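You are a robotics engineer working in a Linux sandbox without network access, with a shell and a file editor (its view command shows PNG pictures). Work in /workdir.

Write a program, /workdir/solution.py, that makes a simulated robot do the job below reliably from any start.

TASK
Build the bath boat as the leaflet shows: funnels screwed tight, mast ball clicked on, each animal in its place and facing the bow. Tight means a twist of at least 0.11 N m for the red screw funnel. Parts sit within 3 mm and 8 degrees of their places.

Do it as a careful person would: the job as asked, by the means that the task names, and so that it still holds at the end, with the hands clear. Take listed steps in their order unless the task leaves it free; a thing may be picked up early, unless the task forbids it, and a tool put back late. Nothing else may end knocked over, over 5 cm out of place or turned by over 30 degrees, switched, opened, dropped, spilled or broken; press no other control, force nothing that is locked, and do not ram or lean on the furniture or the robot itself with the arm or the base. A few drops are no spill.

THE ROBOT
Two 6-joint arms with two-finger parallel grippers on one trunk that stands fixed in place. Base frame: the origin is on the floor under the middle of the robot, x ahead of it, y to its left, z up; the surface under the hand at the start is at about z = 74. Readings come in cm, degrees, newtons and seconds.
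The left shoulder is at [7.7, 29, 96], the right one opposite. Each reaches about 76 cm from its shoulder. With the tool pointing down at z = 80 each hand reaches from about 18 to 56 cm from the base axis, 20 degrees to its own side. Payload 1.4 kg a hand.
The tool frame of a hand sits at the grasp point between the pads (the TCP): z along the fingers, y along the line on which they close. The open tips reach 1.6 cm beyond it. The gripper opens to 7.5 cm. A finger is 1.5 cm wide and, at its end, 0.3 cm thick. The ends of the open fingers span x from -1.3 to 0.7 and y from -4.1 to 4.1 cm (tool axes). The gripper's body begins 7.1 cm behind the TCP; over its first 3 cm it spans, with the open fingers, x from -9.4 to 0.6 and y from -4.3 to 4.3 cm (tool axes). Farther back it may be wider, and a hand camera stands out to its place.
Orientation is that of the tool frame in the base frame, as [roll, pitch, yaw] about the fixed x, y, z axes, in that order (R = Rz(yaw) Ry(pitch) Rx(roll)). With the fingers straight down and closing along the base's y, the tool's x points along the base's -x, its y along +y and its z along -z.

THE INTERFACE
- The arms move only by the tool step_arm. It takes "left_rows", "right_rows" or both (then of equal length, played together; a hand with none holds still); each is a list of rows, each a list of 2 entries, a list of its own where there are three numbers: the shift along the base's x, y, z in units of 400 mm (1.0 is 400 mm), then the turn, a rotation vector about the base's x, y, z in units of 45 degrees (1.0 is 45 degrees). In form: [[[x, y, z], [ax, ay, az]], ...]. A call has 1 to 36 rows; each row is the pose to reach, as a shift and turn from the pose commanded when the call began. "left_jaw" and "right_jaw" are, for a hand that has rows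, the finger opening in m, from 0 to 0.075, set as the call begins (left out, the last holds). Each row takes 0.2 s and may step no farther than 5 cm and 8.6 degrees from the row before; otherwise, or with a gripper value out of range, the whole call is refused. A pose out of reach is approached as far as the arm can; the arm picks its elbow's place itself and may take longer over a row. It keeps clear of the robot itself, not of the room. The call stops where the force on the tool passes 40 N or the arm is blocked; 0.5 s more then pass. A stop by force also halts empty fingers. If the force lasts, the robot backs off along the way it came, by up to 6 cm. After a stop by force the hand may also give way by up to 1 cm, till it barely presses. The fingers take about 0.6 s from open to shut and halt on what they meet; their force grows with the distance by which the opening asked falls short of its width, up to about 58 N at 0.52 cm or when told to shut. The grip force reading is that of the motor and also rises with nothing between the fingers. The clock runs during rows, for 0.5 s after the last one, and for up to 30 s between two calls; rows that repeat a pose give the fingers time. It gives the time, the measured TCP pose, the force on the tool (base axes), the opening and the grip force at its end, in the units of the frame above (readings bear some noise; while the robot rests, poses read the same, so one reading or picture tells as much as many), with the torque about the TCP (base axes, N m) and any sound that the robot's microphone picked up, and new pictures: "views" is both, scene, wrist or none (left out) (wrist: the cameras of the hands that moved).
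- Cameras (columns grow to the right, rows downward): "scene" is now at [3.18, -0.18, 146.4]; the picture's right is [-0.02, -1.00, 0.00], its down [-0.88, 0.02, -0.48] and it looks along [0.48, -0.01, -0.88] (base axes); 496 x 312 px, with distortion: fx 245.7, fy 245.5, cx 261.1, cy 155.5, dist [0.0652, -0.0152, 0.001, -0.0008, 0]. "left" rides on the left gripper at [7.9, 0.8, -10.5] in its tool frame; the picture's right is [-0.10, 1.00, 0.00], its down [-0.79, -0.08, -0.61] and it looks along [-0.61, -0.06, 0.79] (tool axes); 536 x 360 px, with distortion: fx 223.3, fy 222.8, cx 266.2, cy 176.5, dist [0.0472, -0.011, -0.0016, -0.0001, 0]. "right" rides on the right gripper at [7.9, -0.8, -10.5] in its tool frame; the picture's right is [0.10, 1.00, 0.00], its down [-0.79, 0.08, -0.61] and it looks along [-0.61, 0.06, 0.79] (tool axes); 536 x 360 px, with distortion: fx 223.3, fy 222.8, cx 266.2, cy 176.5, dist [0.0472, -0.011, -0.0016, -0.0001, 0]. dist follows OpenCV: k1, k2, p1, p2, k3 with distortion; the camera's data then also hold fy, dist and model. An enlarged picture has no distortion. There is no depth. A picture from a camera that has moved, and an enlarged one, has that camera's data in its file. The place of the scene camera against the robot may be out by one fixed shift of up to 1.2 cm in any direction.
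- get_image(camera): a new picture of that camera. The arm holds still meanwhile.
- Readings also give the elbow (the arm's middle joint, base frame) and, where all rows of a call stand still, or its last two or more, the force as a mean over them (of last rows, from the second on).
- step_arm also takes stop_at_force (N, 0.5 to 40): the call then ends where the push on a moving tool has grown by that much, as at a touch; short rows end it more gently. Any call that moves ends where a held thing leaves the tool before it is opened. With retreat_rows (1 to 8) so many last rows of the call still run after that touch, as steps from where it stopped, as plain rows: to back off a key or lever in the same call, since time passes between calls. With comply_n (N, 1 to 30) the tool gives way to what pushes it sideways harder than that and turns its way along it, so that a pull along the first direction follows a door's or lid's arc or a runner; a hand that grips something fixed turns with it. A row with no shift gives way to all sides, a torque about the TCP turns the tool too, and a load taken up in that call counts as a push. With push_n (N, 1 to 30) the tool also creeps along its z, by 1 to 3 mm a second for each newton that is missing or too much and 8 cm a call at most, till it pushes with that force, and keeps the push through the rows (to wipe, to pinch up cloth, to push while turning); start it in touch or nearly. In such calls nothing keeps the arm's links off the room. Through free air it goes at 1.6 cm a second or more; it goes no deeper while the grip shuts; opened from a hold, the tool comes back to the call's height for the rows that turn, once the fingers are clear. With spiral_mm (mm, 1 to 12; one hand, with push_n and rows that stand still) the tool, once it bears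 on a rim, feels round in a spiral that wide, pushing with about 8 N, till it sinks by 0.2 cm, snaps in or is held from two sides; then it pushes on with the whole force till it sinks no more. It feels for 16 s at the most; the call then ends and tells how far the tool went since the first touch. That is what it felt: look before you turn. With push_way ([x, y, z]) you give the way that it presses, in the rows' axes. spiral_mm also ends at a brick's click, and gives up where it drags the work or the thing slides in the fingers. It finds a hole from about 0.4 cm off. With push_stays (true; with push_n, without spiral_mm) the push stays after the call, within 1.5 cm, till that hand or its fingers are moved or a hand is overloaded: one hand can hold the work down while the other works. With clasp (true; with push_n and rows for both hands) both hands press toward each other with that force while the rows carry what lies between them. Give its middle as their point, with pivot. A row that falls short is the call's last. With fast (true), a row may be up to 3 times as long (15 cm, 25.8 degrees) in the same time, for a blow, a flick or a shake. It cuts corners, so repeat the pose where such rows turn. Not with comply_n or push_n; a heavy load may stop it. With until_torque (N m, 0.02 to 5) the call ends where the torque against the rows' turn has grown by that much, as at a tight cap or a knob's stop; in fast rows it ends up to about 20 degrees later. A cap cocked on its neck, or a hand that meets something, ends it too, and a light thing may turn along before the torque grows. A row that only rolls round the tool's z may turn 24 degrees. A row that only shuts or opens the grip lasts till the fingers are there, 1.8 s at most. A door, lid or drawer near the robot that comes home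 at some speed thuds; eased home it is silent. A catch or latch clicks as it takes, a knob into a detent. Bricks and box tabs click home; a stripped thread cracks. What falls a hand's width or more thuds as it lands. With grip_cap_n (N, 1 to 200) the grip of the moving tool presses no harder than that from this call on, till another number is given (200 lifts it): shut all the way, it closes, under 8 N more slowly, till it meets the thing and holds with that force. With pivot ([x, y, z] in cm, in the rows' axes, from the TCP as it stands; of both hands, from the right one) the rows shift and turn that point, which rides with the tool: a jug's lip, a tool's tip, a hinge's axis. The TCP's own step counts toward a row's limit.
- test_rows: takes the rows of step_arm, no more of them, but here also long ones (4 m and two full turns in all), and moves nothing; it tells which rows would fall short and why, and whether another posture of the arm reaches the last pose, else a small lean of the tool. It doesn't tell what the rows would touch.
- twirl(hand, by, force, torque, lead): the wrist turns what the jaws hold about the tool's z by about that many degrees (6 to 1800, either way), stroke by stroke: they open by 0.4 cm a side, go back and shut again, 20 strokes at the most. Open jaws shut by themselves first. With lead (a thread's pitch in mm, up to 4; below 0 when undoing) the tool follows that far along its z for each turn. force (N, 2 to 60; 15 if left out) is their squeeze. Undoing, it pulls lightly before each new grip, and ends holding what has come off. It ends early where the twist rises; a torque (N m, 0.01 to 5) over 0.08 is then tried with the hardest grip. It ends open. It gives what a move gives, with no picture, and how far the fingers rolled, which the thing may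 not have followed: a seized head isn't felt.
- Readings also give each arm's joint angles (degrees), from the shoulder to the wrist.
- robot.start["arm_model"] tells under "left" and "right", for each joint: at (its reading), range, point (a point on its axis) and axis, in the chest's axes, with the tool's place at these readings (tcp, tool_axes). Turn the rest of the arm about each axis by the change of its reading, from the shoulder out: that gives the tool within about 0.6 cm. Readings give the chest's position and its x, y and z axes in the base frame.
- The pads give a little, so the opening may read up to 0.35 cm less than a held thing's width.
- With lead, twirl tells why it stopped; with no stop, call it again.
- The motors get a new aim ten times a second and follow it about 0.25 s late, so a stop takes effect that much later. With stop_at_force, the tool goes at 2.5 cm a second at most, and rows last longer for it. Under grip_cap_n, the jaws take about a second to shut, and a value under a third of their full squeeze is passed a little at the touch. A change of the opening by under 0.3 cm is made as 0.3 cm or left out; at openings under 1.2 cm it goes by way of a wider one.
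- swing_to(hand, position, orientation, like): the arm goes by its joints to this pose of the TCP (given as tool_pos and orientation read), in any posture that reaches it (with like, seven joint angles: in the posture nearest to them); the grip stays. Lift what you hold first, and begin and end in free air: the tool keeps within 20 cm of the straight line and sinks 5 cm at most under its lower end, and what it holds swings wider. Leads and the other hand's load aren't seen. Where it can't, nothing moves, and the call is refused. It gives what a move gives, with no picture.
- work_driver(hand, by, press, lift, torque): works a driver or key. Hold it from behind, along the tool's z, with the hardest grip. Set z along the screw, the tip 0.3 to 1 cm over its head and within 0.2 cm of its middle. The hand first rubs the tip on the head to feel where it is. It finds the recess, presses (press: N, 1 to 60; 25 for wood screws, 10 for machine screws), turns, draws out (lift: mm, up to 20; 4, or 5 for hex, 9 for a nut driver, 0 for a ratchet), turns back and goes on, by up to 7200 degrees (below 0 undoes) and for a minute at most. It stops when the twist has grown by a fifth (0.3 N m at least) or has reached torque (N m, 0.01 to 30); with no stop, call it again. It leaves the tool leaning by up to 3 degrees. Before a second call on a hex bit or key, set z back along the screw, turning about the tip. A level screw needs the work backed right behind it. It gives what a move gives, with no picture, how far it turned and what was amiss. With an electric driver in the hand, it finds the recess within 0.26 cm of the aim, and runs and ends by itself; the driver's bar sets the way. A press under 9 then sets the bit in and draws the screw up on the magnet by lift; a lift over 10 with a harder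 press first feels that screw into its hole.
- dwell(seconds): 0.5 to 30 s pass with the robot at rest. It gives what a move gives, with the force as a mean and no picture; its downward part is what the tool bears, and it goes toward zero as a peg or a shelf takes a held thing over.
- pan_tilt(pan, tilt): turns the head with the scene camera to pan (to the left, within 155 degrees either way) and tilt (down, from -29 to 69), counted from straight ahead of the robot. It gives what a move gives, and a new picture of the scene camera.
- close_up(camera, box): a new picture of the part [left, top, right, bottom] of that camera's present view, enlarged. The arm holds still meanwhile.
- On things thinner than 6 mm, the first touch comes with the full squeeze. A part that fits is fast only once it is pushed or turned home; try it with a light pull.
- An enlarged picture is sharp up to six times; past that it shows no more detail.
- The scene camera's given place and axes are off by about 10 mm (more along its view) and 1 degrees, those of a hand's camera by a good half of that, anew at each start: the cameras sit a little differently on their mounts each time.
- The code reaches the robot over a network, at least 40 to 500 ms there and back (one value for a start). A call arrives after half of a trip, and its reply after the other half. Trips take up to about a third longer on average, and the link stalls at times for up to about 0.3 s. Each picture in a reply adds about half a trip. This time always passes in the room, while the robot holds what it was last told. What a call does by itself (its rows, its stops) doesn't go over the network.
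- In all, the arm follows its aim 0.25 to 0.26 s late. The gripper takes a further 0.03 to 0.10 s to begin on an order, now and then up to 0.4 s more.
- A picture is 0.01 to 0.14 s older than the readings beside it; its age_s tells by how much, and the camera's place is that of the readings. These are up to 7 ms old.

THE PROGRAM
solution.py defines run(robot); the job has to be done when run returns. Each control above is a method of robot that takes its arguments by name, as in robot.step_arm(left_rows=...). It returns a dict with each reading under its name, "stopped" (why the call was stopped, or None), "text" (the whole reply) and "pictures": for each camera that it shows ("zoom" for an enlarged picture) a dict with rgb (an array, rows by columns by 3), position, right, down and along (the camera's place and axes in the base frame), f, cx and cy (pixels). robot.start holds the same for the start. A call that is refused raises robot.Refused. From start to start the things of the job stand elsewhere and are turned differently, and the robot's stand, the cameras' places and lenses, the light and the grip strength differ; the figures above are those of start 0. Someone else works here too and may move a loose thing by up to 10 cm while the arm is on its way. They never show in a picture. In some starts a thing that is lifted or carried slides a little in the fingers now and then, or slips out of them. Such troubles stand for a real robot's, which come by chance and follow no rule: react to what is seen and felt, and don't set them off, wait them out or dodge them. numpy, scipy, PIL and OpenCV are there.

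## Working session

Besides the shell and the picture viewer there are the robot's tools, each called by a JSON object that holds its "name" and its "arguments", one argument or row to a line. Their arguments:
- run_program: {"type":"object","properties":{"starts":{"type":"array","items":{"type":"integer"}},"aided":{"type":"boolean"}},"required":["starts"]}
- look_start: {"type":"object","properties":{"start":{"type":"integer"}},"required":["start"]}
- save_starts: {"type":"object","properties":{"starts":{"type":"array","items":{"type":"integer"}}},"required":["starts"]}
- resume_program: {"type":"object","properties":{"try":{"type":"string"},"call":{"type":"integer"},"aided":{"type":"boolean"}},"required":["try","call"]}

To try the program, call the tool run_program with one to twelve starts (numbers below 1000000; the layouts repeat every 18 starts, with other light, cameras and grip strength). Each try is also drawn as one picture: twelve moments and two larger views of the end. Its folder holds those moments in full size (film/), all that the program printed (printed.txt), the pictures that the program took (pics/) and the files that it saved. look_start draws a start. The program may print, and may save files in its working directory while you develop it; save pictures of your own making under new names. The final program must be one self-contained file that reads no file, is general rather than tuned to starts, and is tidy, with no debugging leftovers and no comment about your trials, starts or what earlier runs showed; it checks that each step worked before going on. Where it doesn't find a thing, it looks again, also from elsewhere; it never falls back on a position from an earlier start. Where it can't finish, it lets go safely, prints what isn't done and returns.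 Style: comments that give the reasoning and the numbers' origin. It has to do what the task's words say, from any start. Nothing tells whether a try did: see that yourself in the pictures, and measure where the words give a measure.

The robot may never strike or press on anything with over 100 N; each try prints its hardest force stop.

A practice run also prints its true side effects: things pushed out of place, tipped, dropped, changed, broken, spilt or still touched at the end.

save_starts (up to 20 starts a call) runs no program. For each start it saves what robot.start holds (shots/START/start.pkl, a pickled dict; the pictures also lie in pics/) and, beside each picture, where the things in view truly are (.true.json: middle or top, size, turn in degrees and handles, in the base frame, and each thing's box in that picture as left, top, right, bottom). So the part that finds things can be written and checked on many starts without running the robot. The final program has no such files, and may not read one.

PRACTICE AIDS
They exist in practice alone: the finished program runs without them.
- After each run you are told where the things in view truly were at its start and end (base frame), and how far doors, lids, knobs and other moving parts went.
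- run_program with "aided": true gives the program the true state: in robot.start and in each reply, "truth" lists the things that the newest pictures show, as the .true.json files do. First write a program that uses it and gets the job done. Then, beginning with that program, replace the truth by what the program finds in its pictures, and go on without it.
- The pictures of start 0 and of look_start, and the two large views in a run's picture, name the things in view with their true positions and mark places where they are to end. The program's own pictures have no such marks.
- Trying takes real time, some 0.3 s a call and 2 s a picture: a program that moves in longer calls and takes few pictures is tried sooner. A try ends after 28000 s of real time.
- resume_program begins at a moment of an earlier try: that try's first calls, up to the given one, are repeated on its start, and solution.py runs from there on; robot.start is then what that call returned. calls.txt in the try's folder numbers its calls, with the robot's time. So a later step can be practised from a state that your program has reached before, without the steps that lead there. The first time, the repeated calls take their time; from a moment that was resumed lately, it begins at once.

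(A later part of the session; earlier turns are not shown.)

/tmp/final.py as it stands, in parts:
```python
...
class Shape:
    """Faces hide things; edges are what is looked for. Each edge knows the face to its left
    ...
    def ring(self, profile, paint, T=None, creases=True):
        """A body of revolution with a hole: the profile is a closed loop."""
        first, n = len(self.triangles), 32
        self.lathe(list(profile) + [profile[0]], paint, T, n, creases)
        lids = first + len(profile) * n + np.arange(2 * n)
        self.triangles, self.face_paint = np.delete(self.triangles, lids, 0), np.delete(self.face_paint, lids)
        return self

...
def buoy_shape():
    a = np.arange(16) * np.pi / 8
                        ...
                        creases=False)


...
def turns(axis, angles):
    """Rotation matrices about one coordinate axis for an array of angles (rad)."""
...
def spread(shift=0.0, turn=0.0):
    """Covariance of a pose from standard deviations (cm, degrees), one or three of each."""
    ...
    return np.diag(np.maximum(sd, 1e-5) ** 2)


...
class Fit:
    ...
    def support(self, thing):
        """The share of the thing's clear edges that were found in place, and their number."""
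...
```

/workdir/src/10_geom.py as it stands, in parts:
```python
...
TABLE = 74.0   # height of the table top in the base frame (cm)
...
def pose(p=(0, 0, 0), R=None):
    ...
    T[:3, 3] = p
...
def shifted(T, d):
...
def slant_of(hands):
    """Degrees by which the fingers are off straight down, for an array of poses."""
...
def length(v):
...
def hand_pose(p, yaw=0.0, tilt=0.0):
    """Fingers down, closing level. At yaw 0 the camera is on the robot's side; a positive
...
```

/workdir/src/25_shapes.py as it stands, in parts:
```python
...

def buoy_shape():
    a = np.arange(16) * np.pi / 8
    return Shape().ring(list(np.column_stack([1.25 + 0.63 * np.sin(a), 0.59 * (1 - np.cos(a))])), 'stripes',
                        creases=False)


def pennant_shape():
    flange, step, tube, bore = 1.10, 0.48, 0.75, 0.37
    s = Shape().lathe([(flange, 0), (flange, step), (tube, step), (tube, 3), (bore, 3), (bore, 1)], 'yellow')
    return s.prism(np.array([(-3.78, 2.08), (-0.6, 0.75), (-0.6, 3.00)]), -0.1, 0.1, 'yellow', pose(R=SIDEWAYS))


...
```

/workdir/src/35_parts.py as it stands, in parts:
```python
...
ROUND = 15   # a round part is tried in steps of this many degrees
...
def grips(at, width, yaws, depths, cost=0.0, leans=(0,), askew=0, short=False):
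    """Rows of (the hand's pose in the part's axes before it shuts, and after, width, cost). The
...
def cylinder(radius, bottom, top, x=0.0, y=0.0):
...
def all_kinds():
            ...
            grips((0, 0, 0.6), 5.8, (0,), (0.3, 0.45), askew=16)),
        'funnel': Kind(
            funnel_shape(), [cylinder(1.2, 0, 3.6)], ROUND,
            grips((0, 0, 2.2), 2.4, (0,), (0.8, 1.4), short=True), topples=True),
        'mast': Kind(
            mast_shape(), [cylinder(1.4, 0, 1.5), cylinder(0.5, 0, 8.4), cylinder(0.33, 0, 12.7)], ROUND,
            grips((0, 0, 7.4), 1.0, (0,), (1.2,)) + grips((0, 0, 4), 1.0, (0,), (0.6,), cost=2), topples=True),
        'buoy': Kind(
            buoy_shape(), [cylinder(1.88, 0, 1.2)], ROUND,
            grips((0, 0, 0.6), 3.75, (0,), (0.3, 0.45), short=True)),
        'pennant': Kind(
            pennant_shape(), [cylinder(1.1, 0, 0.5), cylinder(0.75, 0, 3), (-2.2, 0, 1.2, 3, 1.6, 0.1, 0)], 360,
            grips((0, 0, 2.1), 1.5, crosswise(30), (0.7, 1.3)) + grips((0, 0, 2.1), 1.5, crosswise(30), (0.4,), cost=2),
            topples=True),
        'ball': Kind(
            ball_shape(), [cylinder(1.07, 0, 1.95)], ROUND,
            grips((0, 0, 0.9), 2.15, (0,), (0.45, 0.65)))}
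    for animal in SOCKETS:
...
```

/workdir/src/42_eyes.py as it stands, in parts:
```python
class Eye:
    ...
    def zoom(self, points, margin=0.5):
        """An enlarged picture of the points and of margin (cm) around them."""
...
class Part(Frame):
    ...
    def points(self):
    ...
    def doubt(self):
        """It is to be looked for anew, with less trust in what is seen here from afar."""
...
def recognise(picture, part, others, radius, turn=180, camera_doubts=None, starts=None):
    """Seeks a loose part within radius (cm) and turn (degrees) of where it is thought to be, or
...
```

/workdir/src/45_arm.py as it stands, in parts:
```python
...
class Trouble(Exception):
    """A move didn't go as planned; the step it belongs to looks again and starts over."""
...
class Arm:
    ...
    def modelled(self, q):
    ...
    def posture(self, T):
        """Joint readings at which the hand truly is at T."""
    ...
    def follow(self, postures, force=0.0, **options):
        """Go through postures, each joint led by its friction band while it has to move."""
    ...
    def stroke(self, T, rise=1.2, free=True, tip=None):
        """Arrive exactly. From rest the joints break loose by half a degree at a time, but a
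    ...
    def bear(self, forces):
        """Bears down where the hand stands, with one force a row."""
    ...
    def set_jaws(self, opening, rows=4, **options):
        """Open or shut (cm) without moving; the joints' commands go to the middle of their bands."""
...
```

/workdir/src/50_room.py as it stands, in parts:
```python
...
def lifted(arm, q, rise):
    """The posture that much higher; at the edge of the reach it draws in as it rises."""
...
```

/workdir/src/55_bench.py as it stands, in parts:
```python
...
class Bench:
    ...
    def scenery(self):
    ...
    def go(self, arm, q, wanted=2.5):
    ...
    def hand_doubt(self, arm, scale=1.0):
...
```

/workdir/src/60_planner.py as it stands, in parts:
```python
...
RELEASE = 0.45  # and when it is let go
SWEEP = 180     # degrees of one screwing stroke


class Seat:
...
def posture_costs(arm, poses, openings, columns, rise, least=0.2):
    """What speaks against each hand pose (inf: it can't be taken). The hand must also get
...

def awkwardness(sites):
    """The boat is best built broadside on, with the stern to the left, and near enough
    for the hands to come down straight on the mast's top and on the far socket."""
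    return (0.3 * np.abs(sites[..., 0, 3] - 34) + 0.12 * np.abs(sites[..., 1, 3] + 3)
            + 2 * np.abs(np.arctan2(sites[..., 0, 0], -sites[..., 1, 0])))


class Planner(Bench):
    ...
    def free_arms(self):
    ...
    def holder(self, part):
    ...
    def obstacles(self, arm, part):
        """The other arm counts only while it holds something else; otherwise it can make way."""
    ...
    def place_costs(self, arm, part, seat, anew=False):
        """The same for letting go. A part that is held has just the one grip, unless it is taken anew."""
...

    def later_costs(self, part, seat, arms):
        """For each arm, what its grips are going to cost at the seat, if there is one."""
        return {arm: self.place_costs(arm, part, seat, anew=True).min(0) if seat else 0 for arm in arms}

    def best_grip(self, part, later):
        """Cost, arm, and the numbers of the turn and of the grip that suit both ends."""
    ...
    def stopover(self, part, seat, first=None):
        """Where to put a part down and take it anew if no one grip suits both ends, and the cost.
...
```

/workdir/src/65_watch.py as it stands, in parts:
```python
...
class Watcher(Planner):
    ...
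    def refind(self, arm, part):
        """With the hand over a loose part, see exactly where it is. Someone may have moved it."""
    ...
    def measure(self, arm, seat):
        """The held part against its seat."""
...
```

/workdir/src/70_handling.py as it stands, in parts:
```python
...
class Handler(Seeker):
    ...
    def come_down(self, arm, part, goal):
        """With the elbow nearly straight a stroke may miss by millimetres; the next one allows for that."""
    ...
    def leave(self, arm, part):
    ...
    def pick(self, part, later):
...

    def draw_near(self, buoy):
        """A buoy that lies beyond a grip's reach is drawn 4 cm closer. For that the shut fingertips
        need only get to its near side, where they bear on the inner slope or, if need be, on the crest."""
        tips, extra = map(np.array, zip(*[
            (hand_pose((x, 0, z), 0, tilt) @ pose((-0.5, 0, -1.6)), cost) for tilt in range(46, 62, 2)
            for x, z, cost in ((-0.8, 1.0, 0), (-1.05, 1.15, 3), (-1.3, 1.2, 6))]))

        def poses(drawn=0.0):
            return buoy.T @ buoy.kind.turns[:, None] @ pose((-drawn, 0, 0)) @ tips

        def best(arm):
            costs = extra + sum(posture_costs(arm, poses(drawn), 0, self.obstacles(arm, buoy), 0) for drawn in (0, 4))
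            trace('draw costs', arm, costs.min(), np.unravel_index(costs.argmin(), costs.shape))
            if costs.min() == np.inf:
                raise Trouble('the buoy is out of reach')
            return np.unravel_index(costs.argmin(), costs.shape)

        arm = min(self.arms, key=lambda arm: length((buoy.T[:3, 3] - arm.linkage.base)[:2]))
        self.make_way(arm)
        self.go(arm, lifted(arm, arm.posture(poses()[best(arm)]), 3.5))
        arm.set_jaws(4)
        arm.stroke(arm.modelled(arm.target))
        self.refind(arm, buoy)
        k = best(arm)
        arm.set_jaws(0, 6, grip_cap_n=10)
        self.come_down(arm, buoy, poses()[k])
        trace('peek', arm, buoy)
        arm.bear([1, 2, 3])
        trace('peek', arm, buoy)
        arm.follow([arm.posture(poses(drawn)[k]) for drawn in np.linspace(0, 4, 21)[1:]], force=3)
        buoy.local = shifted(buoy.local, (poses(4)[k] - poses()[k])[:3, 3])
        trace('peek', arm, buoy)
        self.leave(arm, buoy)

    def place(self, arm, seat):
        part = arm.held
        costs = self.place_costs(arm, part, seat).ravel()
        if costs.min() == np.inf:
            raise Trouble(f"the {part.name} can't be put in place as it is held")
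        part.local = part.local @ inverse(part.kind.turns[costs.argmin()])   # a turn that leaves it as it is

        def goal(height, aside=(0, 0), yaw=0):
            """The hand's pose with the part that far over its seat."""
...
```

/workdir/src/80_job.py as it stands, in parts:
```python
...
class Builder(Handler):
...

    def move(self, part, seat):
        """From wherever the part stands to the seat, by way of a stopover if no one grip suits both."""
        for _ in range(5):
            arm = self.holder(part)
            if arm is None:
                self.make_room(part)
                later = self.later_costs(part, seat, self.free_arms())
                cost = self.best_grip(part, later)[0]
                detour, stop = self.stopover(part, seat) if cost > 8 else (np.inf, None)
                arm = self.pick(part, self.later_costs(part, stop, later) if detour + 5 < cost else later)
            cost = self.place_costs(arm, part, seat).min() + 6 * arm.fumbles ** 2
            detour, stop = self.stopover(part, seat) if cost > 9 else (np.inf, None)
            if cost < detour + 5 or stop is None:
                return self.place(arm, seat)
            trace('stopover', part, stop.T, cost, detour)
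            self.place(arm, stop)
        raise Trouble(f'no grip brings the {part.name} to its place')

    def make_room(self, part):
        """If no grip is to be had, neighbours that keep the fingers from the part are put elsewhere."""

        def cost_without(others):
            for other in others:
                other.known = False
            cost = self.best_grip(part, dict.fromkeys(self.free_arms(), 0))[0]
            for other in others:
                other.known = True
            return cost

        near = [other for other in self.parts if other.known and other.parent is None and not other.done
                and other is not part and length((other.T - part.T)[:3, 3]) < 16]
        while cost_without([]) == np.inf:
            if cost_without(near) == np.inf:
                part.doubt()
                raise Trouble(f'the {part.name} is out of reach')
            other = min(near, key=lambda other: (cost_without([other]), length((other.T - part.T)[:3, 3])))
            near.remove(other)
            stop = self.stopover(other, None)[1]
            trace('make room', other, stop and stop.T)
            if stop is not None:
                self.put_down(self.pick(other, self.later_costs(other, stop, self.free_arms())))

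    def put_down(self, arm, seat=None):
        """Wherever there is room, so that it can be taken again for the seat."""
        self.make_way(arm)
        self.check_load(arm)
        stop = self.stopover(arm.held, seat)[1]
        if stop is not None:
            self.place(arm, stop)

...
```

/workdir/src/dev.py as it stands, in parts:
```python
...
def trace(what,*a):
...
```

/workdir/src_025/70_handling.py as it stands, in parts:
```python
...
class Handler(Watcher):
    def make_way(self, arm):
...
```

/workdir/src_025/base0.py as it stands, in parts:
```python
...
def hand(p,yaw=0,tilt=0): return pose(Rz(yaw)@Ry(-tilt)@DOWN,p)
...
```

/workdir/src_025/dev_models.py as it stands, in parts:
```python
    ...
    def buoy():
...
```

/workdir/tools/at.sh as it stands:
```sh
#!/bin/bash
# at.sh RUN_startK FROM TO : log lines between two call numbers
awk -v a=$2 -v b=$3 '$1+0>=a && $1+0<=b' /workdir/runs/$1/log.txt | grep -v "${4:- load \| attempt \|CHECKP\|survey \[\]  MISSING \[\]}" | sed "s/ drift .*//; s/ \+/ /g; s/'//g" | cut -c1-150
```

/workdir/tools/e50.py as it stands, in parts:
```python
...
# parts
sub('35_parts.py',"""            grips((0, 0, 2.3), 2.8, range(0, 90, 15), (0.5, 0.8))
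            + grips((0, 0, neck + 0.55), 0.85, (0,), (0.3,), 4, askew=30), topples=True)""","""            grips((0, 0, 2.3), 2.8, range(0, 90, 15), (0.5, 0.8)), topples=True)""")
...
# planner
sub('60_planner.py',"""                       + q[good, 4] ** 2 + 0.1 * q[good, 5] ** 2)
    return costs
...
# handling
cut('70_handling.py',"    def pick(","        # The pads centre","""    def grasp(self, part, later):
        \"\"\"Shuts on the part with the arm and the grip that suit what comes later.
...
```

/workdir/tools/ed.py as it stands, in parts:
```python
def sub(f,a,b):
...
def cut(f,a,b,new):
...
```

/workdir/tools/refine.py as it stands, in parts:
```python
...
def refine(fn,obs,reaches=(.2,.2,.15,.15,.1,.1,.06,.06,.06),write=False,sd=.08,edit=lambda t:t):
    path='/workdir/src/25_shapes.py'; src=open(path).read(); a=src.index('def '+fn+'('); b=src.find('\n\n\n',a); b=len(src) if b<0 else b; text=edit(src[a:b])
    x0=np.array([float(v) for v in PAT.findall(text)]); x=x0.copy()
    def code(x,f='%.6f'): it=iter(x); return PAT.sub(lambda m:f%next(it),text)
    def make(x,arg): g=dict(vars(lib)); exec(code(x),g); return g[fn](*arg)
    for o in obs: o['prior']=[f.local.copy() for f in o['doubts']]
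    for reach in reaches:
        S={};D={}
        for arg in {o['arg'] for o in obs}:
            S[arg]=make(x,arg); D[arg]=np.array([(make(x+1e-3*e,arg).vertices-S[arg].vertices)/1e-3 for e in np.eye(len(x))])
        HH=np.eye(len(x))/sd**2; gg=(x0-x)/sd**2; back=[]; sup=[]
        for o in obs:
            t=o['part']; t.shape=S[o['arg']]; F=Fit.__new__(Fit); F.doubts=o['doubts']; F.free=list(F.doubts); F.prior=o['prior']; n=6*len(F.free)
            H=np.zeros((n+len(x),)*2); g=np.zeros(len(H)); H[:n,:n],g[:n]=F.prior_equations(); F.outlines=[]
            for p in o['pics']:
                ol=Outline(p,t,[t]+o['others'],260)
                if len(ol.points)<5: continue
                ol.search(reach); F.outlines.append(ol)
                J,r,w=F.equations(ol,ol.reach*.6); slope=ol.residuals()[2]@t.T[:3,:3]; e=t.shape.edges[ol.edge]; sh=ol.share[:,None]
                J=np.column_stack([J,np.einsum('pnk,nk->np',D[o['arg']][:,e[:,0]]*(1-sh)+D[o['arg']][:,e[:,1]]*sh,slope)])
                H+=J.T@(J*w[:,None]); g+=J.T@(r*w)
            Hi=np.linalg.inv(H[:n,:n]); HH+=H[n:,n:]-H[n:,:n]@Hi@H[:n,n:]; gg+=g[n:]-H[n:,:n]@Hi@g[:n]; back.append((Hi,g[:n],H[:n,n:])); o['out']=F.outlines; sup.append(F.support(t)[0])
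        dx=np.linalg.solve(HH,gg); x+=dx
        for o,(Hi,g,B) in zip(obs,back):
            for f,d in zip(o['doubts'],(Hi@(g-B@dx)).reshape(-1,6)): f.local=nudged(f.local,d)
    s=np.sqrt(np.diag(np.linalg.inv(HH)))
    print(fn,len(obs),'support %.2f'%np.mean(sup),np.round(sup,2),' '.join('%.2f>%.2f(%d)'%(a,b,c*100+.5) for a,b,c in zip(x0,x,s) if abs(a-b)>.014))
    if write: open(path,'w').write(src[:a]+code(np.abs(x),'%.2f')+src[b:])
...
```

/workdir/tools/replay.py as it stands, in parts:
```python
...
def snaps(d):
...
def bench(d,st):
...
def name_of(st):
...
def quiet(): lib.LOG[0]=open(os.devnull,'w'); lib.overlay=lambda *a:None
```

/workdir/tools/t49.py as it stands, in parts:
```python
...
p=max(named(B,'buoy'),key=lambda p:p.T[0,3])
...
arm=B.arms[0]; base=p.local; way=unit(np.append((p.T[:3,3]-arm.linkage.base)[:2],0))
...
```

```bash
cd /workdir/tools && cat > t50.py <<'P'
from replay import *
import lib
quiet()
cases=[]
for d in sorted(glob.glob('/workdir/runs/032_start5[1-5]'))+['/workdir/runs/032_start61','/workdir/runs/032_start79']+['/workdir/runs/034_start%d'%n for n in (25,61,133,151)]:
    if not glob.glob(d+'/ck*.pkl'): continue
    for st in snaps(d):
        if st['what']=='refind' and name_of(st)=='buoy': cases.append((d,st))
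def shape(R,a,b,n=8,phase=.5):
    t=(np.arange(n)+phase)*2*np.pi/n; k=1/np.cos(np.pi/n) if phase else 1
    return Shape().ring(list(np.column_stack([R+a*k*np.sin(t),b*(1-k*np.cos(t))])),'stripes',creases=False)
S={'old':buoy_shape(),'o125_60':shape(1.25,.6,.6),'o128_60':shape(1.28,.6,.6),'o130_60':shape(1.3,.6,.6),'o125_62':shape(1.25,.62,.62),'o130_555':shape(1.3,.555,.555),'o122_64':shape(1.22,.64,.62)}
print(list(S))
for d,st in cases:
    out=[]
    for name,s in S.items():
        B,a,k=bench(d,st); arm,p=a; p.shape=p.kind.shape=s
        pic=arm.eye.zoom(p.points(),2); doubts={arm.hand:B.hand_doubt(arm,1.5)+spread((0,0,.15))}
        e=p.T; m=recognise(pic,p,B.scenery(),1.8,180,doubts); out.append('%.2f%s'%(m,(p.T-e)[:2,3]))
    print(d[-10:],st['n'],'%.0f'%slant_of(arm.hand.T),*out)
P
time python t50.py
```

```text
['old', 'o125_60', 'o128_60', 'o130_60', 'o125_62', 'o130_555', 'o122_64']
32_start51 802 12 0.71[-0.19 -0.15] 0.70[-0.19 -0.15] 0.69[-0.06 -0.1 ] 0.67[-0.   -0.08] 0.63[-0.16 -0.14] 0.49[-0.16 -0.13] 0.53[-0.15 -0.13]
32_start51 843 54 0.55[ 0.11 -0.15] 0.75[ 0.03 -0.07] 0.76[ 0.29 -0.23] 0.75[ 0.44 -0.34] 0.75[ 0.19 -0.19] 0.54[ 0.07 -0.09] 0.75[ 0.13 -0.13]
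32_start51 865 12 0.75[-0.66  0.1 ] 0.76[-0.65  0.11] 0.78[-0.5   0.08] 0.75[-0.43  0.06] 0.75[-0.62  0.1 ] 0.54[-0.62  0.1 ] 0.58[-0.6  0.1]
32_start52 832 12 0.71[-0.24  0.19] 0.70[-0.23  0.18] 0.70[-0.09  0.12] 0.70[-0.02  0.1 ] 0.68[-0.2   0.16] 0.52[-0.21  0.16] 0.53[-0.2   0.17]
32_start52 872 12 0.80[0.07 0.15] 0.80[0.07 0.15] 0.82[0.09 0.02] 0.82[ 0.1  -0.03] 0.76[0.08 0.13] 0.61[0.06 0.13] 0.62[0.08 0.13]
32_start53 812 12 0.77[-0.29  0.08] 0.81[-0.29  0.08] 0.78[-0.17  0.06] 0.79[-0.12  0.05] 0.71[-0.27  0.08] 0.56[-0.26  0.08] 0.63[-0.25  0.07]
32_start53 858 12 0.73[-0.1  -0.06] 0.73[-0.08 -0.06] 0.74[-0.04  0.  ] 0.74[-0.02  0.03] 0.73[-0.07 -0.05] 0.55[-0.09 -0.05] 0.56[-0.06 -0.04]
32_start54 827 12 0.68[-0.27  0.23] 0.74[-0.26  0.23] 0.68[-0.16  0.16] 0.76[-0.13  0.14] 0.64[-0.25  0.22] 0.51[-0.25  0.22] 0.55[-0.24  0.22]
32_start54 867 12 0.74[-0.29  0.  ] 0.73[-0.28  0.  ] 0.74[-0.16  0.03] 0.73[-0.12  0.04] 0.69[-0.26  0.01] 0.54[-0.26  0.02] 0.57[-0.25  0.01]
32_start55 814 12 0.76[-0.1   0.04] 0.77[-0.08  0.05] 0.77[ 0.04 -0.02] 0.76[ 0.1  -0.04] 0.74[-0.06  0.03] 0.53[-0.06  0.03] 0.62[-0.05  0.03]
32_start55 854 54 0.36[1.12 0.27] 0.69[0.26 0.18] 0.75[0.5  0.18] 0.69[0.67 0.19] 0.64[0.42 0.18] 0.46[0.49 0.15] 0.71[0.37 0.17]
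32_start61 861 12 0.67[ 0.09 -0.  ] 0.70[0.11 0.  ] 0.67[ 0.17 -0.09] 0.68[ 0.2  -0.13] 0.66[ 0.13 -0.02] 0.56[ 0.11 -0.02] 0.53[ 0.13 -0.03]
32_start61 907 54 0.56[ 0.91 -0.5 ] 0.54[ 0.85 -0.47] 0.56[ 1.15 -0.58] 0.54[ 1.31 -0.64] 0.54[ 1.09 -0.57] 0.59[ 0.95 -0.51] 0.53[ 0.96 -0.51]
32_start61 911 54 0.02[4.34 0.19] 0.01[3.75 0.38] 0.02[ 3.52 -2.27] 0.02[ 3.53 -2.17] 0.01[3.55 0.26] 0.01[4.24 0.32] 0.03[ 4.03 -0.48]
32_start61 921 54 0.47[0.08 0.1 ] 0.65[0.01 0.04] 0.64[0.26 0.2 ] 0.62[0.41 0.29] 0.65[0.15 0.11] 0.44[0.29 0.19] 0.68[0.1  0.09]
32_start61 942 12 0.72[-0.77  0.18] 0.78[-0.76  0.19] 0.78[-0.62  0.15] 0.78[-0.57  0.13] 0.72[-0.74  0.18] 0.53[-0.75  0.19] 0.61[-0.73  0.18]
32_start79 950 12 0.67[-0.27 -0.19] 0.71[-0.26 -0.18] 0.72[-0.18 -0.08] 0.68[-0.15 -0.05] 0.69[-0.25 -0.17] 0.52[-0.26 -0.16] 0.54[-0.24 -0.15]
32_start79 992 54 0.59[ 0.17 -0.33] 0.65[ 0.09 -0.26] 0.65[ 0.32 -0.35] 0.67[ 0.46 -0.39] 0.60[ 0.23 -0.32] 0.52[ 0.37 -0.41] 0.62[ 0.17 -0.3 ]
32_start79 1005 54 0.36[ 3.49 -1.17] 0.36[ 3.02 -0.85] 0.30[ 2.87 -0.91] 0.41[ 3.32 -0.99] 0.25[ 3.33 -1.05] 0.28[ 3.06 -1.77] 0.35[ 3.11 -0.9 ]
real	0m18.138s
user	0m17.678s
sys	0m0.220s
```

```bash
cd /workdir/tools && cat > t51.py <<'P'
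from replay import *
import lib
quiet()
cases=[]
for d in sorted(glob.glob('/workdir/runs/032_start5[1-7]')):
    for st in snaps(d):
        if st['what']=='measure' and name_of(st)=='buoy': cases.append((d,st))
cases=cases[::3]
def shape(R,a,b,n=8,phase=.5):
    t=(np.arange(n)+phase)*2*np.pi/n; k=1/np.cos(np.pi/n) if phase else 1
    return Shape().ring(list(np.column_stack([R+a*k*np.sin(t),b*(1-k*np.cos(t))])),'stripes',creases=False)
S={'old':buoy_shape(),'122_60':shape(1.22,.6,.6),'125_60':shape(1.25,.6,.6),'128_60':shape(1.28,.6,.6),'131_60':shape(1.31,.6,.6),'128_58':shape(1.28,.58,.58)}
print(list(S)); R=[]
last=[None]
def tr(what,*a):
    if what=='measure': last[0]=a
lib.trace=tr
for d,st in cases:
    out=[]; row=[]
    for name,s in S.items():
        B,a,k=bench(d,st); p=a[0].held; p.shape=p.kind.shape=s
        try: B.measure(*a)
        except Trouble: row.append(0); continue
        fit=last[0][-1]; out.append('%.2f%s'%(fit.support(p)[0],last[0][1])); row.append(fit.support(p)[0])
    R.append(row); print(d[-10:],st['n'],*out)
print(np.mean(R,0))
P
time python t51.py
```

```text
['old', '122_60', '125_60', '128_60', '131_60', '128_58']
32_start51 815 0.71[ 0.12  0.04 12.01] 0.80[ 0.04 -0.04 12.08] 0.82[ 0.13  0.05 12.01] 0.82[ 0.14  0.07 11.97] 0.80[ 0.18  0.12 11.86] 0.81[ 0.15  0.07 11.92]
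32_start51 878 0.84[ 0.18 -0.17 10.75] 0.82[ 0.16 -0.18 10.73] 0.85[ 0.17 -0.16 10.73] 0.81[ 0.17 -0.15 10.74] 0.66[ 0.19 -0.15 10.74] 0.85[ 0.17 -0.16 10.74]
32_start52 845 0.78[-0.09  0.14 11.85] 0.84[-0.19  0.04 11.93] 0.85[-0.17  0.08 11.89] 0.87[-0.07  0.18 11.81] 0.85[ 0.1   0.36 11.67] 0.75[-0.09  0.15 11.76]
32_start52 886 0.90[-0.13  0.05 10.51] 0.82[-0.14  0.04 10.48] 0.88[-0.13  0.06 10.49] 0.85[-0.12  0.05 10.48] 0.79[-0.12  0.06 10.48] 0.89[-0.12  0.06 10.5 ]
32_start52 901 0.88[-0.03  0.03  9.3 ] 0.84[-0.04  0.05  9.28] 0.86[-0.03  0.04  9.28] 0.83[-0.03  0.04  9.21] 0.72[0.01 0.01 9.2 ] 0.87[-0.02  0.04  9.27]
32_start53 835 0.77[-0.02  0.08 11.94] 0.77[-0.08  0.1  11.95] 0.83[-0.04  0.08 11.93] 0.79[-0.01  0.12 11.9 ] 0.67[-0.    0.15 11.92] 0.80[-0.01  0.1  11.91]
32_start53 877 0.72[-0.05  0.05 10.44] 0.74[-0.07 -0.01 10.49] 0.82[-0.08 -0.01 10.46] 0.75[-0.07  0.03 10.42] 0.67[-0.08  0.05 10.33] 0.75[-0.07  0.03 10.44]
32_start54 845 0.77[-0.12  0.02 12.04] 0.75[-0.18  0.02 12.06] 0.80[-0.17  0.03 12.04] 0.77[-0.13  0.06 11.99] 0.64[-0.07  0.06 11.98] 0.77[-0.14  0.04 12.01]
32_start54 885 0.78[-0.14 -0.02 10.81] 0.79[-0.17 -0.05 10.82] 0.86[-0.15 -0.03 10.81] 0.82[-0.14 -0.01 10.76] 0.71[-0.14 -0.02 10.65] 0.81[-0.15 -0.02 10.78]
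32_start55 832 0.75[-0.08 -0.01 11.83] 0.76[-0.14 -0.02 11.89] 0.82[-0.11  0.   11.84] 0.75[-0.07  0.01 11.79] 0.77[ 0.03  0.09 11.5 ] 0.76[-0.1  -0.   11.81]
32_start55 874 0.75[-0.06  0.06 10.66] 0.76[-0.13  0.03 10.65] 0.76[-0.1   0.07 10.65] 0.74[-0.09  0.06 10.65] 0.69[-0.11  0.03 10.66] 0.73[-0.07  0.06 10.66]
32_start56 824 0.74[-0.03  0.03 11.85] 0.78[-0.05  0.01 11.86] 0.83[-0.03  0.04 11.85] 0.76[-0.02  0.06 11.8 ] 0.77[-0.01  0.1  11.73] 0.77[-0.02  0.05 11.81]
32_start56 864 0.72[-0.06 -0.04 10.65] 0.82[-0.1  -0.11 10.64] 0.82[-0.08 -0.1  10.67] 0.80[-0.05 -0.09 10.68] 0.75[-0.   -0.09 10.7 ] 0.82[-0.07 -0.08 10.68]
32_start57 905 0.81[-0.06  0.02 11.88] 0.86[-0.04 -0.   11.88] 0.91[-0.06  0.02 11.91] 0.85[-0.06  0.03 11.9 ] 0.68[-0.09  0.07 11.92] 0.84[-0.07  0.03 11.93]
32_start57 968 0.76[-0.06  0.06 10.46] 0.85[-0.1   0.05 10.43] 0.89[-0.08  0.07 10.39] 0.83[-0.06  0.1  10.37] 0.73[-0.04  0.09 10.28] 0.82[-0.07  0.07 10.39]
[0.78 0.8  0.84 0.8  0.73 0.8 ]
real	1m8.572s
user	1m7.980s
sys	0m0.222s
```

```bash
cd /workdir && grep -h " load \| attempt " runs/034_start133/log.txt | tail -5 | cut -c1-200;  grep -h " load \| attempt \|grip buoy\|confirm" runs/034_start151/log.txt | tail -6 | cut -c1-200; grep -h -A2 "grip buoy.*tilt 5" runs/032_*/log.txt | grep " load " | cut -c1-200; grep -h "as it is held" runs/03[12]_*/log.txt | head
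```

```text
 213  285 load funnel 0.85 [-0.01  0.    0.  ] [ 0.1 -0.4 -0.1]
 259  356 attempt buoy 0.60 [ 0.14 -0.02 -0.03] [ 0.1  0.9 -0.4]
 259  356 attempt buoy 0.61 [ 0.17 -0.01 -0.09] [-1.7  0.7 -1.7]
 259  356 load buoy 0.82 [ 0.31 -0.   -0.27] [1.  5.3 0.5]
 261  356 load buoy 0.84 [ 0.01 -0.   -0.02] [0.3 0.  0.2]
 219  305 confirm funnel [ 0.19 -0.09  0.  ] 0.01 0.00 0.89
 254  372 grip buoy left 1.43 tilt 50.01 miss [-0.02  0.17  0.01] width 3.75 3.59 [-20.  74.  36.  23.   7.   3.]
 257  374 load buoy 0.91 [0.   0.01 0.07] [ 0.1 -1.5  0.1]
 259  374 load buoy 0.89 [-0.02  0.01  0.03] [ 0.2 -0.1  0.3]
 263  383 load buoy 0.88 [ 0.01  0.   -0.01] [ 0.1 -0.2  0.2]
 269  391 confirm buoy [ 0.35 -0.03 -0.  ] 0.00 0.00 0.55
 851 1501 load buoy 0.81 [ 0.12 -0.    0.04] [-0.1  0.4 -0.6]
 864 1555 load buoy 0.88 [ 0.23 -0.   -0.81] [-0.7  7.1 -0.7]
 936 1544 load buoy 0.82 [ 0.02 -0.06  0.02] [ 0.4  2.6 -1.1]
 929 1480 load buoy 0.92 [0.13 0.06 0.04] [-0.3  1.3 -0. ]
```

```bash
cd /workdir && for f in runs/*/log.txt; do n=$(grep -c " grip " $f); if grep -q "left the tool\|thud" $f; then echo "$f lifts=$n"; awk '/ grip /{k++; last=$4" "$5; c=$1} /left the tool|thud/{print "    lift",k,last,"call+",$1-c,$0}' $f | cut -c1-150 | head -4; fi; done; ls -d runs/*/ | wc -l; for r in 027 029 031 032; do echo $r $(cat runs/${r}_*/log.txt | grep -c " grip "); done
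```

```text
runs/014_start2/log.txt lifts=3
    lift 3 wheel left call+ 1  155  238   STOPPED stopped in row 3 (left hand): the held thing left the tool; the commanded pose is now the measured o
    lift 3 wheel left call+ -154 <run_path>.Trouble: the left arm stopped short (stopped in row 3 (left hand): the held thing left the tool; the comma
runs/022_start4/log.txt lifts=2
    lift 2 hull left call+ 21  136  200   REPLY heard: thud
    lift 2 hull left call+ 21  136  200   STOPPED stopped in row 7 (right hand): the held thing left the tool; the commanded pose is now the measured 
    lift 2 hull left call+ 21  136  200 TROUBLE the right arm stopped short (stopped in row 7 (right hand): the held thing left the tool; the commande
runs/023_start2/log.txt lifts=5
    lift 5 ballast left call+ 4  210  316   STOPPED stopped in row 36 (left hand): the held thing left the tool; the commanded pose is now the measure
    lift 5 ballast left call+ 4  210  316 TROUBLE the left arm stopped short (stopped in row 36 (left hand): the held thing left the tool; the command
runs/023_start7/log.txt lifts=3
    lift 1 deck right call+ 1  110  143   STOPPED stopped in row 7 (right hand): the held thing left the tool; the commanded pose is now the measured 
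    lift 1 deck right call+ 1  110  143 TROUBLE the right arm stopped short (stopped in row 7 (right hand): the held thing left the tool; the commande
runs/023_start9/log.txt lifts=1
    lift 1 deck right call+ 4  107  145   REPLY heard: thud, thud
    lift 1 deck right call+ 4  107  145   STOPPED stopped in row 22 (right hand): the held thing left the tool; the commanded pose is now the measured
    lift 1 deck right call+ 4  107  145 TROUBLE the right arm stopped short (stopped in row 22 (right hand): the held thing left the tool; the command
runs/025_start19/log.txt lifts=19
    lift 3 deck right call+ 4  160  227   STOPPED stopped in row 7 (right hand): the held thing left the tool; the commanded pose is now the measured 
    lift 3 deck right call+ 4  160  227 TROUBLE the right arm stopped short (stopped in row 7 (right hand): the held thing left the tool; the commande
runs/025_start24/log.txt lifts=17
    lift 1 deck right call+ 4  111  149   STOPPED stopped in row 5 (right hand): the held thing left the tool; the commanded pose is now the measured 
    lift 1 deck right call+ 4  111  149 TROUBLE the right arm stopped short (stopped in row 5 (right hand): the held thing left the tool; the commande
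runs/027_start27/log.txt lifts=27
    lift 18 ball right call+ 1 1072 2000   STOPPED stopped in row 3 (right hand): the held thing left the tool; the commanded pose is now the measured
    lift 18 ball right call+ 1 1072 2000 TROUBLE the right arm stopped short (stopped in row 3 (right hand): the held thing left the tool; the command
runs/029_start23/log.txt lifts=15
    lift 15 ball left call+ 28 1023 1951   REPLY heard: thud, thud, thud, thud
runs/031_start44/log.txt lifts=23
    lift 3 wheel left call+ 5  192  272   STOPPED stopped in row 6 (left hand): the held thing left the tool; the commanded pose is now the measured o
    lift 3 wheel left call+ 5  192  272 TROUBLE the left arm stopped short (stopped in row 6 (left hand): the held thing left the tool; the commanded 
runs/031_start45/log.txt lifts=30
    lift 4 ballast right call+ 5  227  321   STOPPED stopped in row 5 (right hand): the held thing left the tool; the commanded pose is now the measur
    lift 4 ballast right call+ 5  227  321 TROUBLE the right arm stopped short (stopped in row 5 (right hand): the held thing left the tool; the comma
runs/031_start47/log.txt lifts=24
    lift 7 roof left call+ 5  367  571   STOPPED stopped in row 6 (left hand): the held thing left the tool; the commanded pose is now the measured on
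    lift 7 roof left call+ 5  367  571 TROUBLE the left arm stopped short (stopped in row 6 (left hand): the held thing left the tool; the commanded p
    lift 14 pennant right call+ 44  960 1734   STOPPED stopped in row 6 (right hand): the held thing left the tool; the commanded pose is now the meas
    lift 14 pennant right call+ 44  960 1734 TROUBLE the right arm stopped short (stopped in row 6 (right hand): the held thing left the tool; the com
runs/034_start79/log.txt lifts=1
    lift 1 deck right call+ 4  139  181   REPLY heard: thud
    lift 1 deck right call+ 4  139  181   STOPPED stopped in row 8 (right hand): the held thing left the tool; the commanded pose is now the measured 
    lift 1 deck right call+ -135 <run_path>.Stopped: the right arm stopped short (stopped in row 8 (right hand): the held thing left the tool; the com
117
027 116
029 215
031 305
032 277
```

```bash
cd /workdir && for r in 022_start4:136 023_start7:110 023_start9:107 025_start19:160 025_start24:111; do d=${r%:*}; n=${r#*:}; echo "== $d"; tools/at.sh $d $((n-6)) $((n+22)) | grep -E "grip|STOPPED|survey|inspect|refind|lost|FAILED|TROUBLE" | cut -c1-140 | head -9; done
```

```text
== 022_start4
 136 200 STOPPED stopped in row 7 (right hand): the held thing left the tool; the commanded pose is now the measured one
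 136 200 TROUBLE the right arm stopped short (stopped in row 7 (right hand): the held thing left the tool; the commanded pose is now the mea
 142 206 survey MISSING []
 142 206 survey MISSING []
 146 214 refind deck 0.49 [-0.04 -0.68 0. ] [ 0. -0. 0.1]
 146 214 TROUBLE the deck isnt where it was
 151 219 survey MISSING []
 151 219 survey MISSING []
 155 226 refind deck 0.54 [-0.05 -0.68 0. ] [ 0. -0. 0.]
== 023_start7
 105 133 refind deck 0.89 [0.01 0.03 0. ] [-0. -0. -0.1]
 109 140 grip deck right 0.05 tilt 0.01 miss [-0.02 -0.04 -0.01] width 3.70 3.63 [ 52. 65. 39. 75. 0. -41.]
 110 143 STOPPED stopped in row 7 (right hand): the held thing left the tool; the commanded pose is now the measured one
 110 143 TROUBLE the right arm stopped short (stopped in row 7 (right hand): the held thing left the tool; the commanded pose is now the mea
 116 151 survey MISSING [funnel]
 117 151 survey funnel 0.70 MISSING []
 121 160 refind deck 0.90 [-0. 0.01 0. ] [-0. -0. 0.1]
 125 168 grip deck right 0.05 tilt 0.01 miss [ 0.19 0.07 -0.57] width 3.70 0.00 [ 52. 63. 43. 73. 0. -41.]
 125 168 TROUBLE the fingers missed the deck
== 023_start9
 103 138 grip deck right 0.12 tilt 0.01 miss [0.03 0.03 0.02] width 3.70 3.60 [ 31. 40. 91. 54. 0. -63.]
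 107 145 STOPPED stopped in row 22 (right hand): the held thing left the tool; the commanded pose is now the measured one
 107 145 TROUBLE the right arm stopped short (stopped in row 22 (right hand): the held thing left the tool; the commanded pose is now the me
 113 153 survey deck 0.17 MISSING [deck]
 113 153 survey MISSING [deck]
 113 153 TROUBLE the deck is out of reach
 115 153 survey MISSING [deck]
 115 153 survey MISSING [deck]
 115 153 TROUBLE the deck is out of reach
== 025_start19
 156 222 grip deck right 0.21 tilt 0.02 miss [-0.02 -0.22 -0.26] width 0.45 0.42 [ 32. 61. 46. 75. 3. -73.]
 160 227 STOPPED stopped in row 7 (right hand): the held thing left the tool; the commanded pose is now the measured one
 160 227 TROUBLE the right arm stopped short (stopped in row 7 (right hand): the held thing left the tool; the commanded pose is now the mea
 166 237 survey MISSING []
 166 237 survey MISSING []
 172 246 refind deck 0.83 [ 0.04 0.18 -0. ] [-0. -0. -0.1]
 176 253 grip deck right 2.19 tilt 20.00 miss [-0.11 0.05 -0.29] width 0.45 0.42 [ 26. 72. 23. 79. -16. -68.]
== 025_start24
 107 144 grip deck right 0.06 tilt 0.01 miss [-0.04 0.02 0.05] width 0.45 0.43 [ 53. 47. 73. 60. -2. -42.]
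 111 149 STOPPED stopped in row 5 (right hand): the held thing left the tool; the commanded pose is now the measured one
 111 149 TROUBLE the right arm stopped short (stopped in row 5 (right hand): the held thing left the tool; the commanded pose is now the mea
 117 159 survey MISSING []
 117 159 survey MISSING []
 121 170 refind deck 0.78 [0.01 0.04 0. ] [ 0. 0. -0.1]
 125 178 grip deck right 0.05 tilt 0.00 miss [-0.03 -0.02 -0.11] width 0.45 0.43 [ 54. 46. 75. 59. -2. -40.]
 133 198 refind hull 0.79 [ 0.12 -0.13 0. ] [-0. -0. 0.1]
 133 198 TROUBLE the hull is out of reach
```

```bash
cd /workdir/tools && python - <<'P'
from ed import *
cut('25_shapes.py','def buoy_shape():','def pennant_shape','''def buoy_shape():
    """Its tube is eight-sided."""
    a = np.arange(0.5, 8) * np.pi / 4
    return Shape().ring(list(np.column_stack([1.25 + 0.65 * np.sin(a), 0.6 - 0.65 * np.cos(a)])), 'stripes',
                        creases=False)


''')
sub('35_parts.py','''            buoy_shape(), [cylinder(1.88, 0, 1.2)], ROUND,
            grips((0, 0, 0.6), 3.75, (0,), (0.3, 0.45), short=True)),''','''            buoy_shape(), [cylinder(1.85, 0, 1.2)], ROUND,
            grips((0.2, 0, 0.6), 3.7, (0,), (0.3, 0.45))),   # a little past its middle, or it may squirt out''')
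cut('70_handling.py','    def draw_near(self, buoy):','    def place(self, arm, seat):','''    def draw_near(self, buoy):
        """A buoy that lies beyond a grip's reach is drawn closer with the shut fingertips, which
        bear on its near side with 3 N."""

        def choice(arms):
            costs = np.array([self.hook_costs(arm, buoy) for arm in arms])
            if costs.min() == np.inf:
                raise Trouble('the buoy is out of reach')
            number, *k = np.unravel_index(costs.argmin(), costs.shape)
            return arms[number], tuple(k)

        arm, k = choice(self.free_arms())
        self.make_way(arm)
        self.go(arm, lifted(arm, arm.posture(hooks(buoy, 0)[k]), 3.5))
        arm.set_jaws(5)
        arm.stroke(arm.modelled(arm.target))
        self.refind(arm, buoy)
        _, k = choice([arm])
        way = [hooks(buoy, drawn)[k] for drawn in np.linspace(0, DRAW, 21)]
        arm.set_jaws(0, 6, grip_cap_n=10)
        self.come_down(arm, buoy, way[0])
        arm.bear([1, 2, 3])
        arm.follow([arm.posture(T) for T in way[1:]], force=3)
        buoy.local = shifted(buoy.local, (way[-1] - way[0])[:3, 3])
        trace('drawn', buoy, arm, k, buoy.T)
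        self.leave(arm, buoy)

''')
sub('60_planner.py','''def awkwardness(sites):''','''def hooks(buoy, drawn):
    """Hand poses, by the buoy's turns, with the fingertips' lower edge on the inner slope of its
    near side or on that side's crest, once it has been drawn that far. They reach 2 cm farther than a grip."""
    return buoy.T @ buoy.kind.turns[:, None] @ np.array([
        hand_pose((x - drawn, 0, z), 0, tilt) @ pose((-0.5, 0, -1.6))
        for x, z in ((-0.8, 1.0), (-1.05, 1.15), (-1.3, 1.2)) for tilt in range(46, 62, 2)])


def awkwardness(sites):''')
sub('60_planner.py','''SWEEP = 180     # degrees of one screwing stroke
''','''SWEEP = 180     # degrees of one screwing stroke
DRAW = 4.0      # cm by which a buoy that lies too far is drawn closer
''')
sub('60_planner.py','''    def later_costs(self''','''    def hook_costs(self, arm, buoy):
        """The same for drawing a buoy closer. The deeper in its hole, the surer the hold."""
        heights = hooks(buoy, 0) @ (0.5, 0, 1.6, 1) @ (0, 0, 1, 0) - TABLE
        return 30 * (heights - 1) + sum(posture_costs(arm, hooks(buoy, drawn), 0, self.obstacles(arm, buoy), 0)
                                        for drawn in (0, DRAW))

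    def later_costs(self''')
cut('80_job.py','    def move(self, part, seat):','    def put_down(self','''    def move(self, part, seat):
        """From wherever the part stands to the seat, by way of a stopover if no one grip suits both."""
        for _ in range(5):
            arm = self.holder(part)
            if arm is None:
                self.get_at(part)
                later = self.later_costs(part, seat, self.free_arms())
                cost = self.best_grip(part, later)[0]
                detour, stop = self.stopover(part, seat) if cost > 8 else (np.inf, None)
                arm = self.pick(part, self.later_costs(part, stop, later) if detour + 5 < cost else later)
            cost = self.place_costs(arm, part, seat).min() + 6 * arm.fumbles ** 2
            detour, stop = self.stopover(part, seat) if cost > 9 else (np.inf, None)
            if cost == detour == np.inf:
                part.known = part is self.deck   # so it goes back to where it was taken; the deck's place isn't free
                raise Trouble(f"the {part.name} can't be put anywhere as it is held")
            if cost < detour + 5:
                return self.place(arm, seat)
            trace('stopover', part, stop.T, cost, detour)
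            self.place(arm, stop)
        raise Trouble(f'no grip brings the {part.name} to its place')

    def get_at(self, part):
        """Sees to it that there is a grip on the part."""
        arms = self.free_arms()
        if self.make_room(part, lambda: self.best_grip(part, dict.fromkeys(arms, 0))[0]):
            return
        if part.name == 'buoy' and self.make_room(part, lambda: min(self.hook_costs(arm, part).min() for arm in arms)):
            return self.draw_near(part)
        part.doubt()
        raise Trouble(f'the {part.name} is out of reach')

    def make_room(self, part, cost):
        """Puts neighbours of the part elsewhere till the cost is finite. Gives whether it is."""

        def cost_without(others):
            for other in others:
                other.known = False
            result = cost()
            for other in others:
                other.known = True
            return result

        near = [other for other in self.parts if other.known and other.parent is None and not other.done
                and other is not part and length((other.T - part.T)[:3, 3]) < 16]
        while cost() == np.inf:
            if cost_without(near) == np.inf:
                return False
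            other = min(near, key=lambda other: (cost_without([other]), length((other.T - part.T)[:3, 3])))
            near.remove(other)
            stop = self.stopover(other, None)[1]
            trace('make room', other, stop and stop.T)
            if stop is not None:
                self.put_down(self.pick(other, self.later_costs(other, stop, self.free_arms())))
        return True

''')
P
cd /workdir; grep -n "short" src/35_parts.py; cat tools/t15.py | head -40
```

```text
17:def grips(at, width, yaws, depths, cost=0.0, leans=(0,), askew=0, short=False):
22:    very end of the arm's reach may be taken short of its middle, as far as friction holds it."""
29:        if short and 45 <= tilt <= 58 and depth == min(depths):
114:    holds = grips((0, 0, 2.3), 2.8, range(0, 90, 15), (0.5, 0.8), short=True)
124:        holds = grips((0, 0, 1.3), 2.8, crosswise(45), (0.6, 0.9), short=True)
149:            grips((0, 0, 2.2), 2.4, (0,), (0.8, 1.4), short=True), topples=True),
from lib import *
import lib
lib.trace=lambda *a:0
class R: pass
class Planned(Exception): pass
for n in map(int,sys.argv[1:] or range(18)):
    R.start=pickle.load(open(f'shots/{n}/start.pkl','rb')); B=Builder(R); t0=time.time()
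    for k,T in map(true_pose,truth(n)):
        p=next((p for p in B.parts if p.name==k and not p.known),None)
        if p: p.local=T; p.known=True
    for a in B.arms: a.q=a.target=a.linkage.backward(hand_pose((22,46*a.sign,98),45*a.sign,15)); a.update_frames()
    B.first_seen=[B.deck.T]; B.front=min(p.points()[:,0].min() for p in B.parts if p.known); site=B.site=B.building_sites()[0]; out=['site %s %.0f'%(site[:2,3].round(),yaw_of(site))]
    def tr(p,seat,arms):
        c,arm,*_=B.best_grip(p,B.later_costs(p,seat,arms))
        if c>8:
            c2,stop=B.stopover(p,seat); out.append('%s %.0f/%.0f'%(p.name,c,c2))
    hull,deck,right=B.hull,B.deck,B.arms[1]
    first, start = {right: B.pick_costs(right, deck, deck.T).min(0)}, hull.local
    hull.local = site; c0,stop=B.stopover(deck, B.seat(deck), first)
    later = B.later_costs(deck, stop or B.seat(deck), [right]); hull.local = start
    c,arm,t,k=B.best_grip(B.deck,later); arm.held=B.deck; B.deck.parent=arm.hand; B.deck.local=inverse(B.deck.kind.grips[k]); arm.opening=.4
    B.deck.known=False; tr(B.hull,Seat(None,site),B.arms[:1]); B.hull.local=site; B.hull.done=True; B.deck.known=True
    c,stop=B.stopover(B.deck,B.seat(B.deck)); out.append('deck aside %.1f %.1f %s %.0f'%(c0,c,stop.T[:2,3].round(),yaw_of(stop.T)) if stop else 'NO DECK PLACE'); arm.held=None; B.deck.parent=None; B.deck.local=stop.T
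    def grasp(part,later): raise Planned(B.best_grip(part,later))
    B.grasp=grasp; tows=[]
    for k in ORDER[1:]:
        p=next(p for p in B.parts if p.name==k and not p.done); seat=B.seat(p)
        if k in('wheel','cabin','roof','mast','ball','fox head'):
            for _ in range(50):
                d=B.random.uniform(-7,7,2); T=shifted(site,(*d,0))@upright(0,0,0,B.random.uniform(-45,45))
                if B.standing_room(hull,T[None])[0][0]>.5 and awkwardness(T)>awkwardness(site)+.7: break
            hull.local=T
            pl=B.tow_plan(); tows.append("%s%.0f"%(pl[1].name[0],B.best_grip(*pl[1:])[0]) if pl else "-")
            hull.local=site
        if p.known: tr(p,seat,B.arms)
        p.local=seat.local; p.parent=seat.support; p.known=p.done=True
    pennant=[p for p in B.parts if p.name=='pennant'][0]; hands=pennant.T@np.array([row[0] for row in grips((-2.9, 0, 2.3), 0, (0, 180), (0.6,))])
    print(n,'; '.join(out),'tows',*tows,'trim',['%.1f'%posture_costs(a,hands,4.,B.obstacles(a,pennant),0).min() for a in B.arms],'%.0fs'%(time.time()-t0),flush=True)
```

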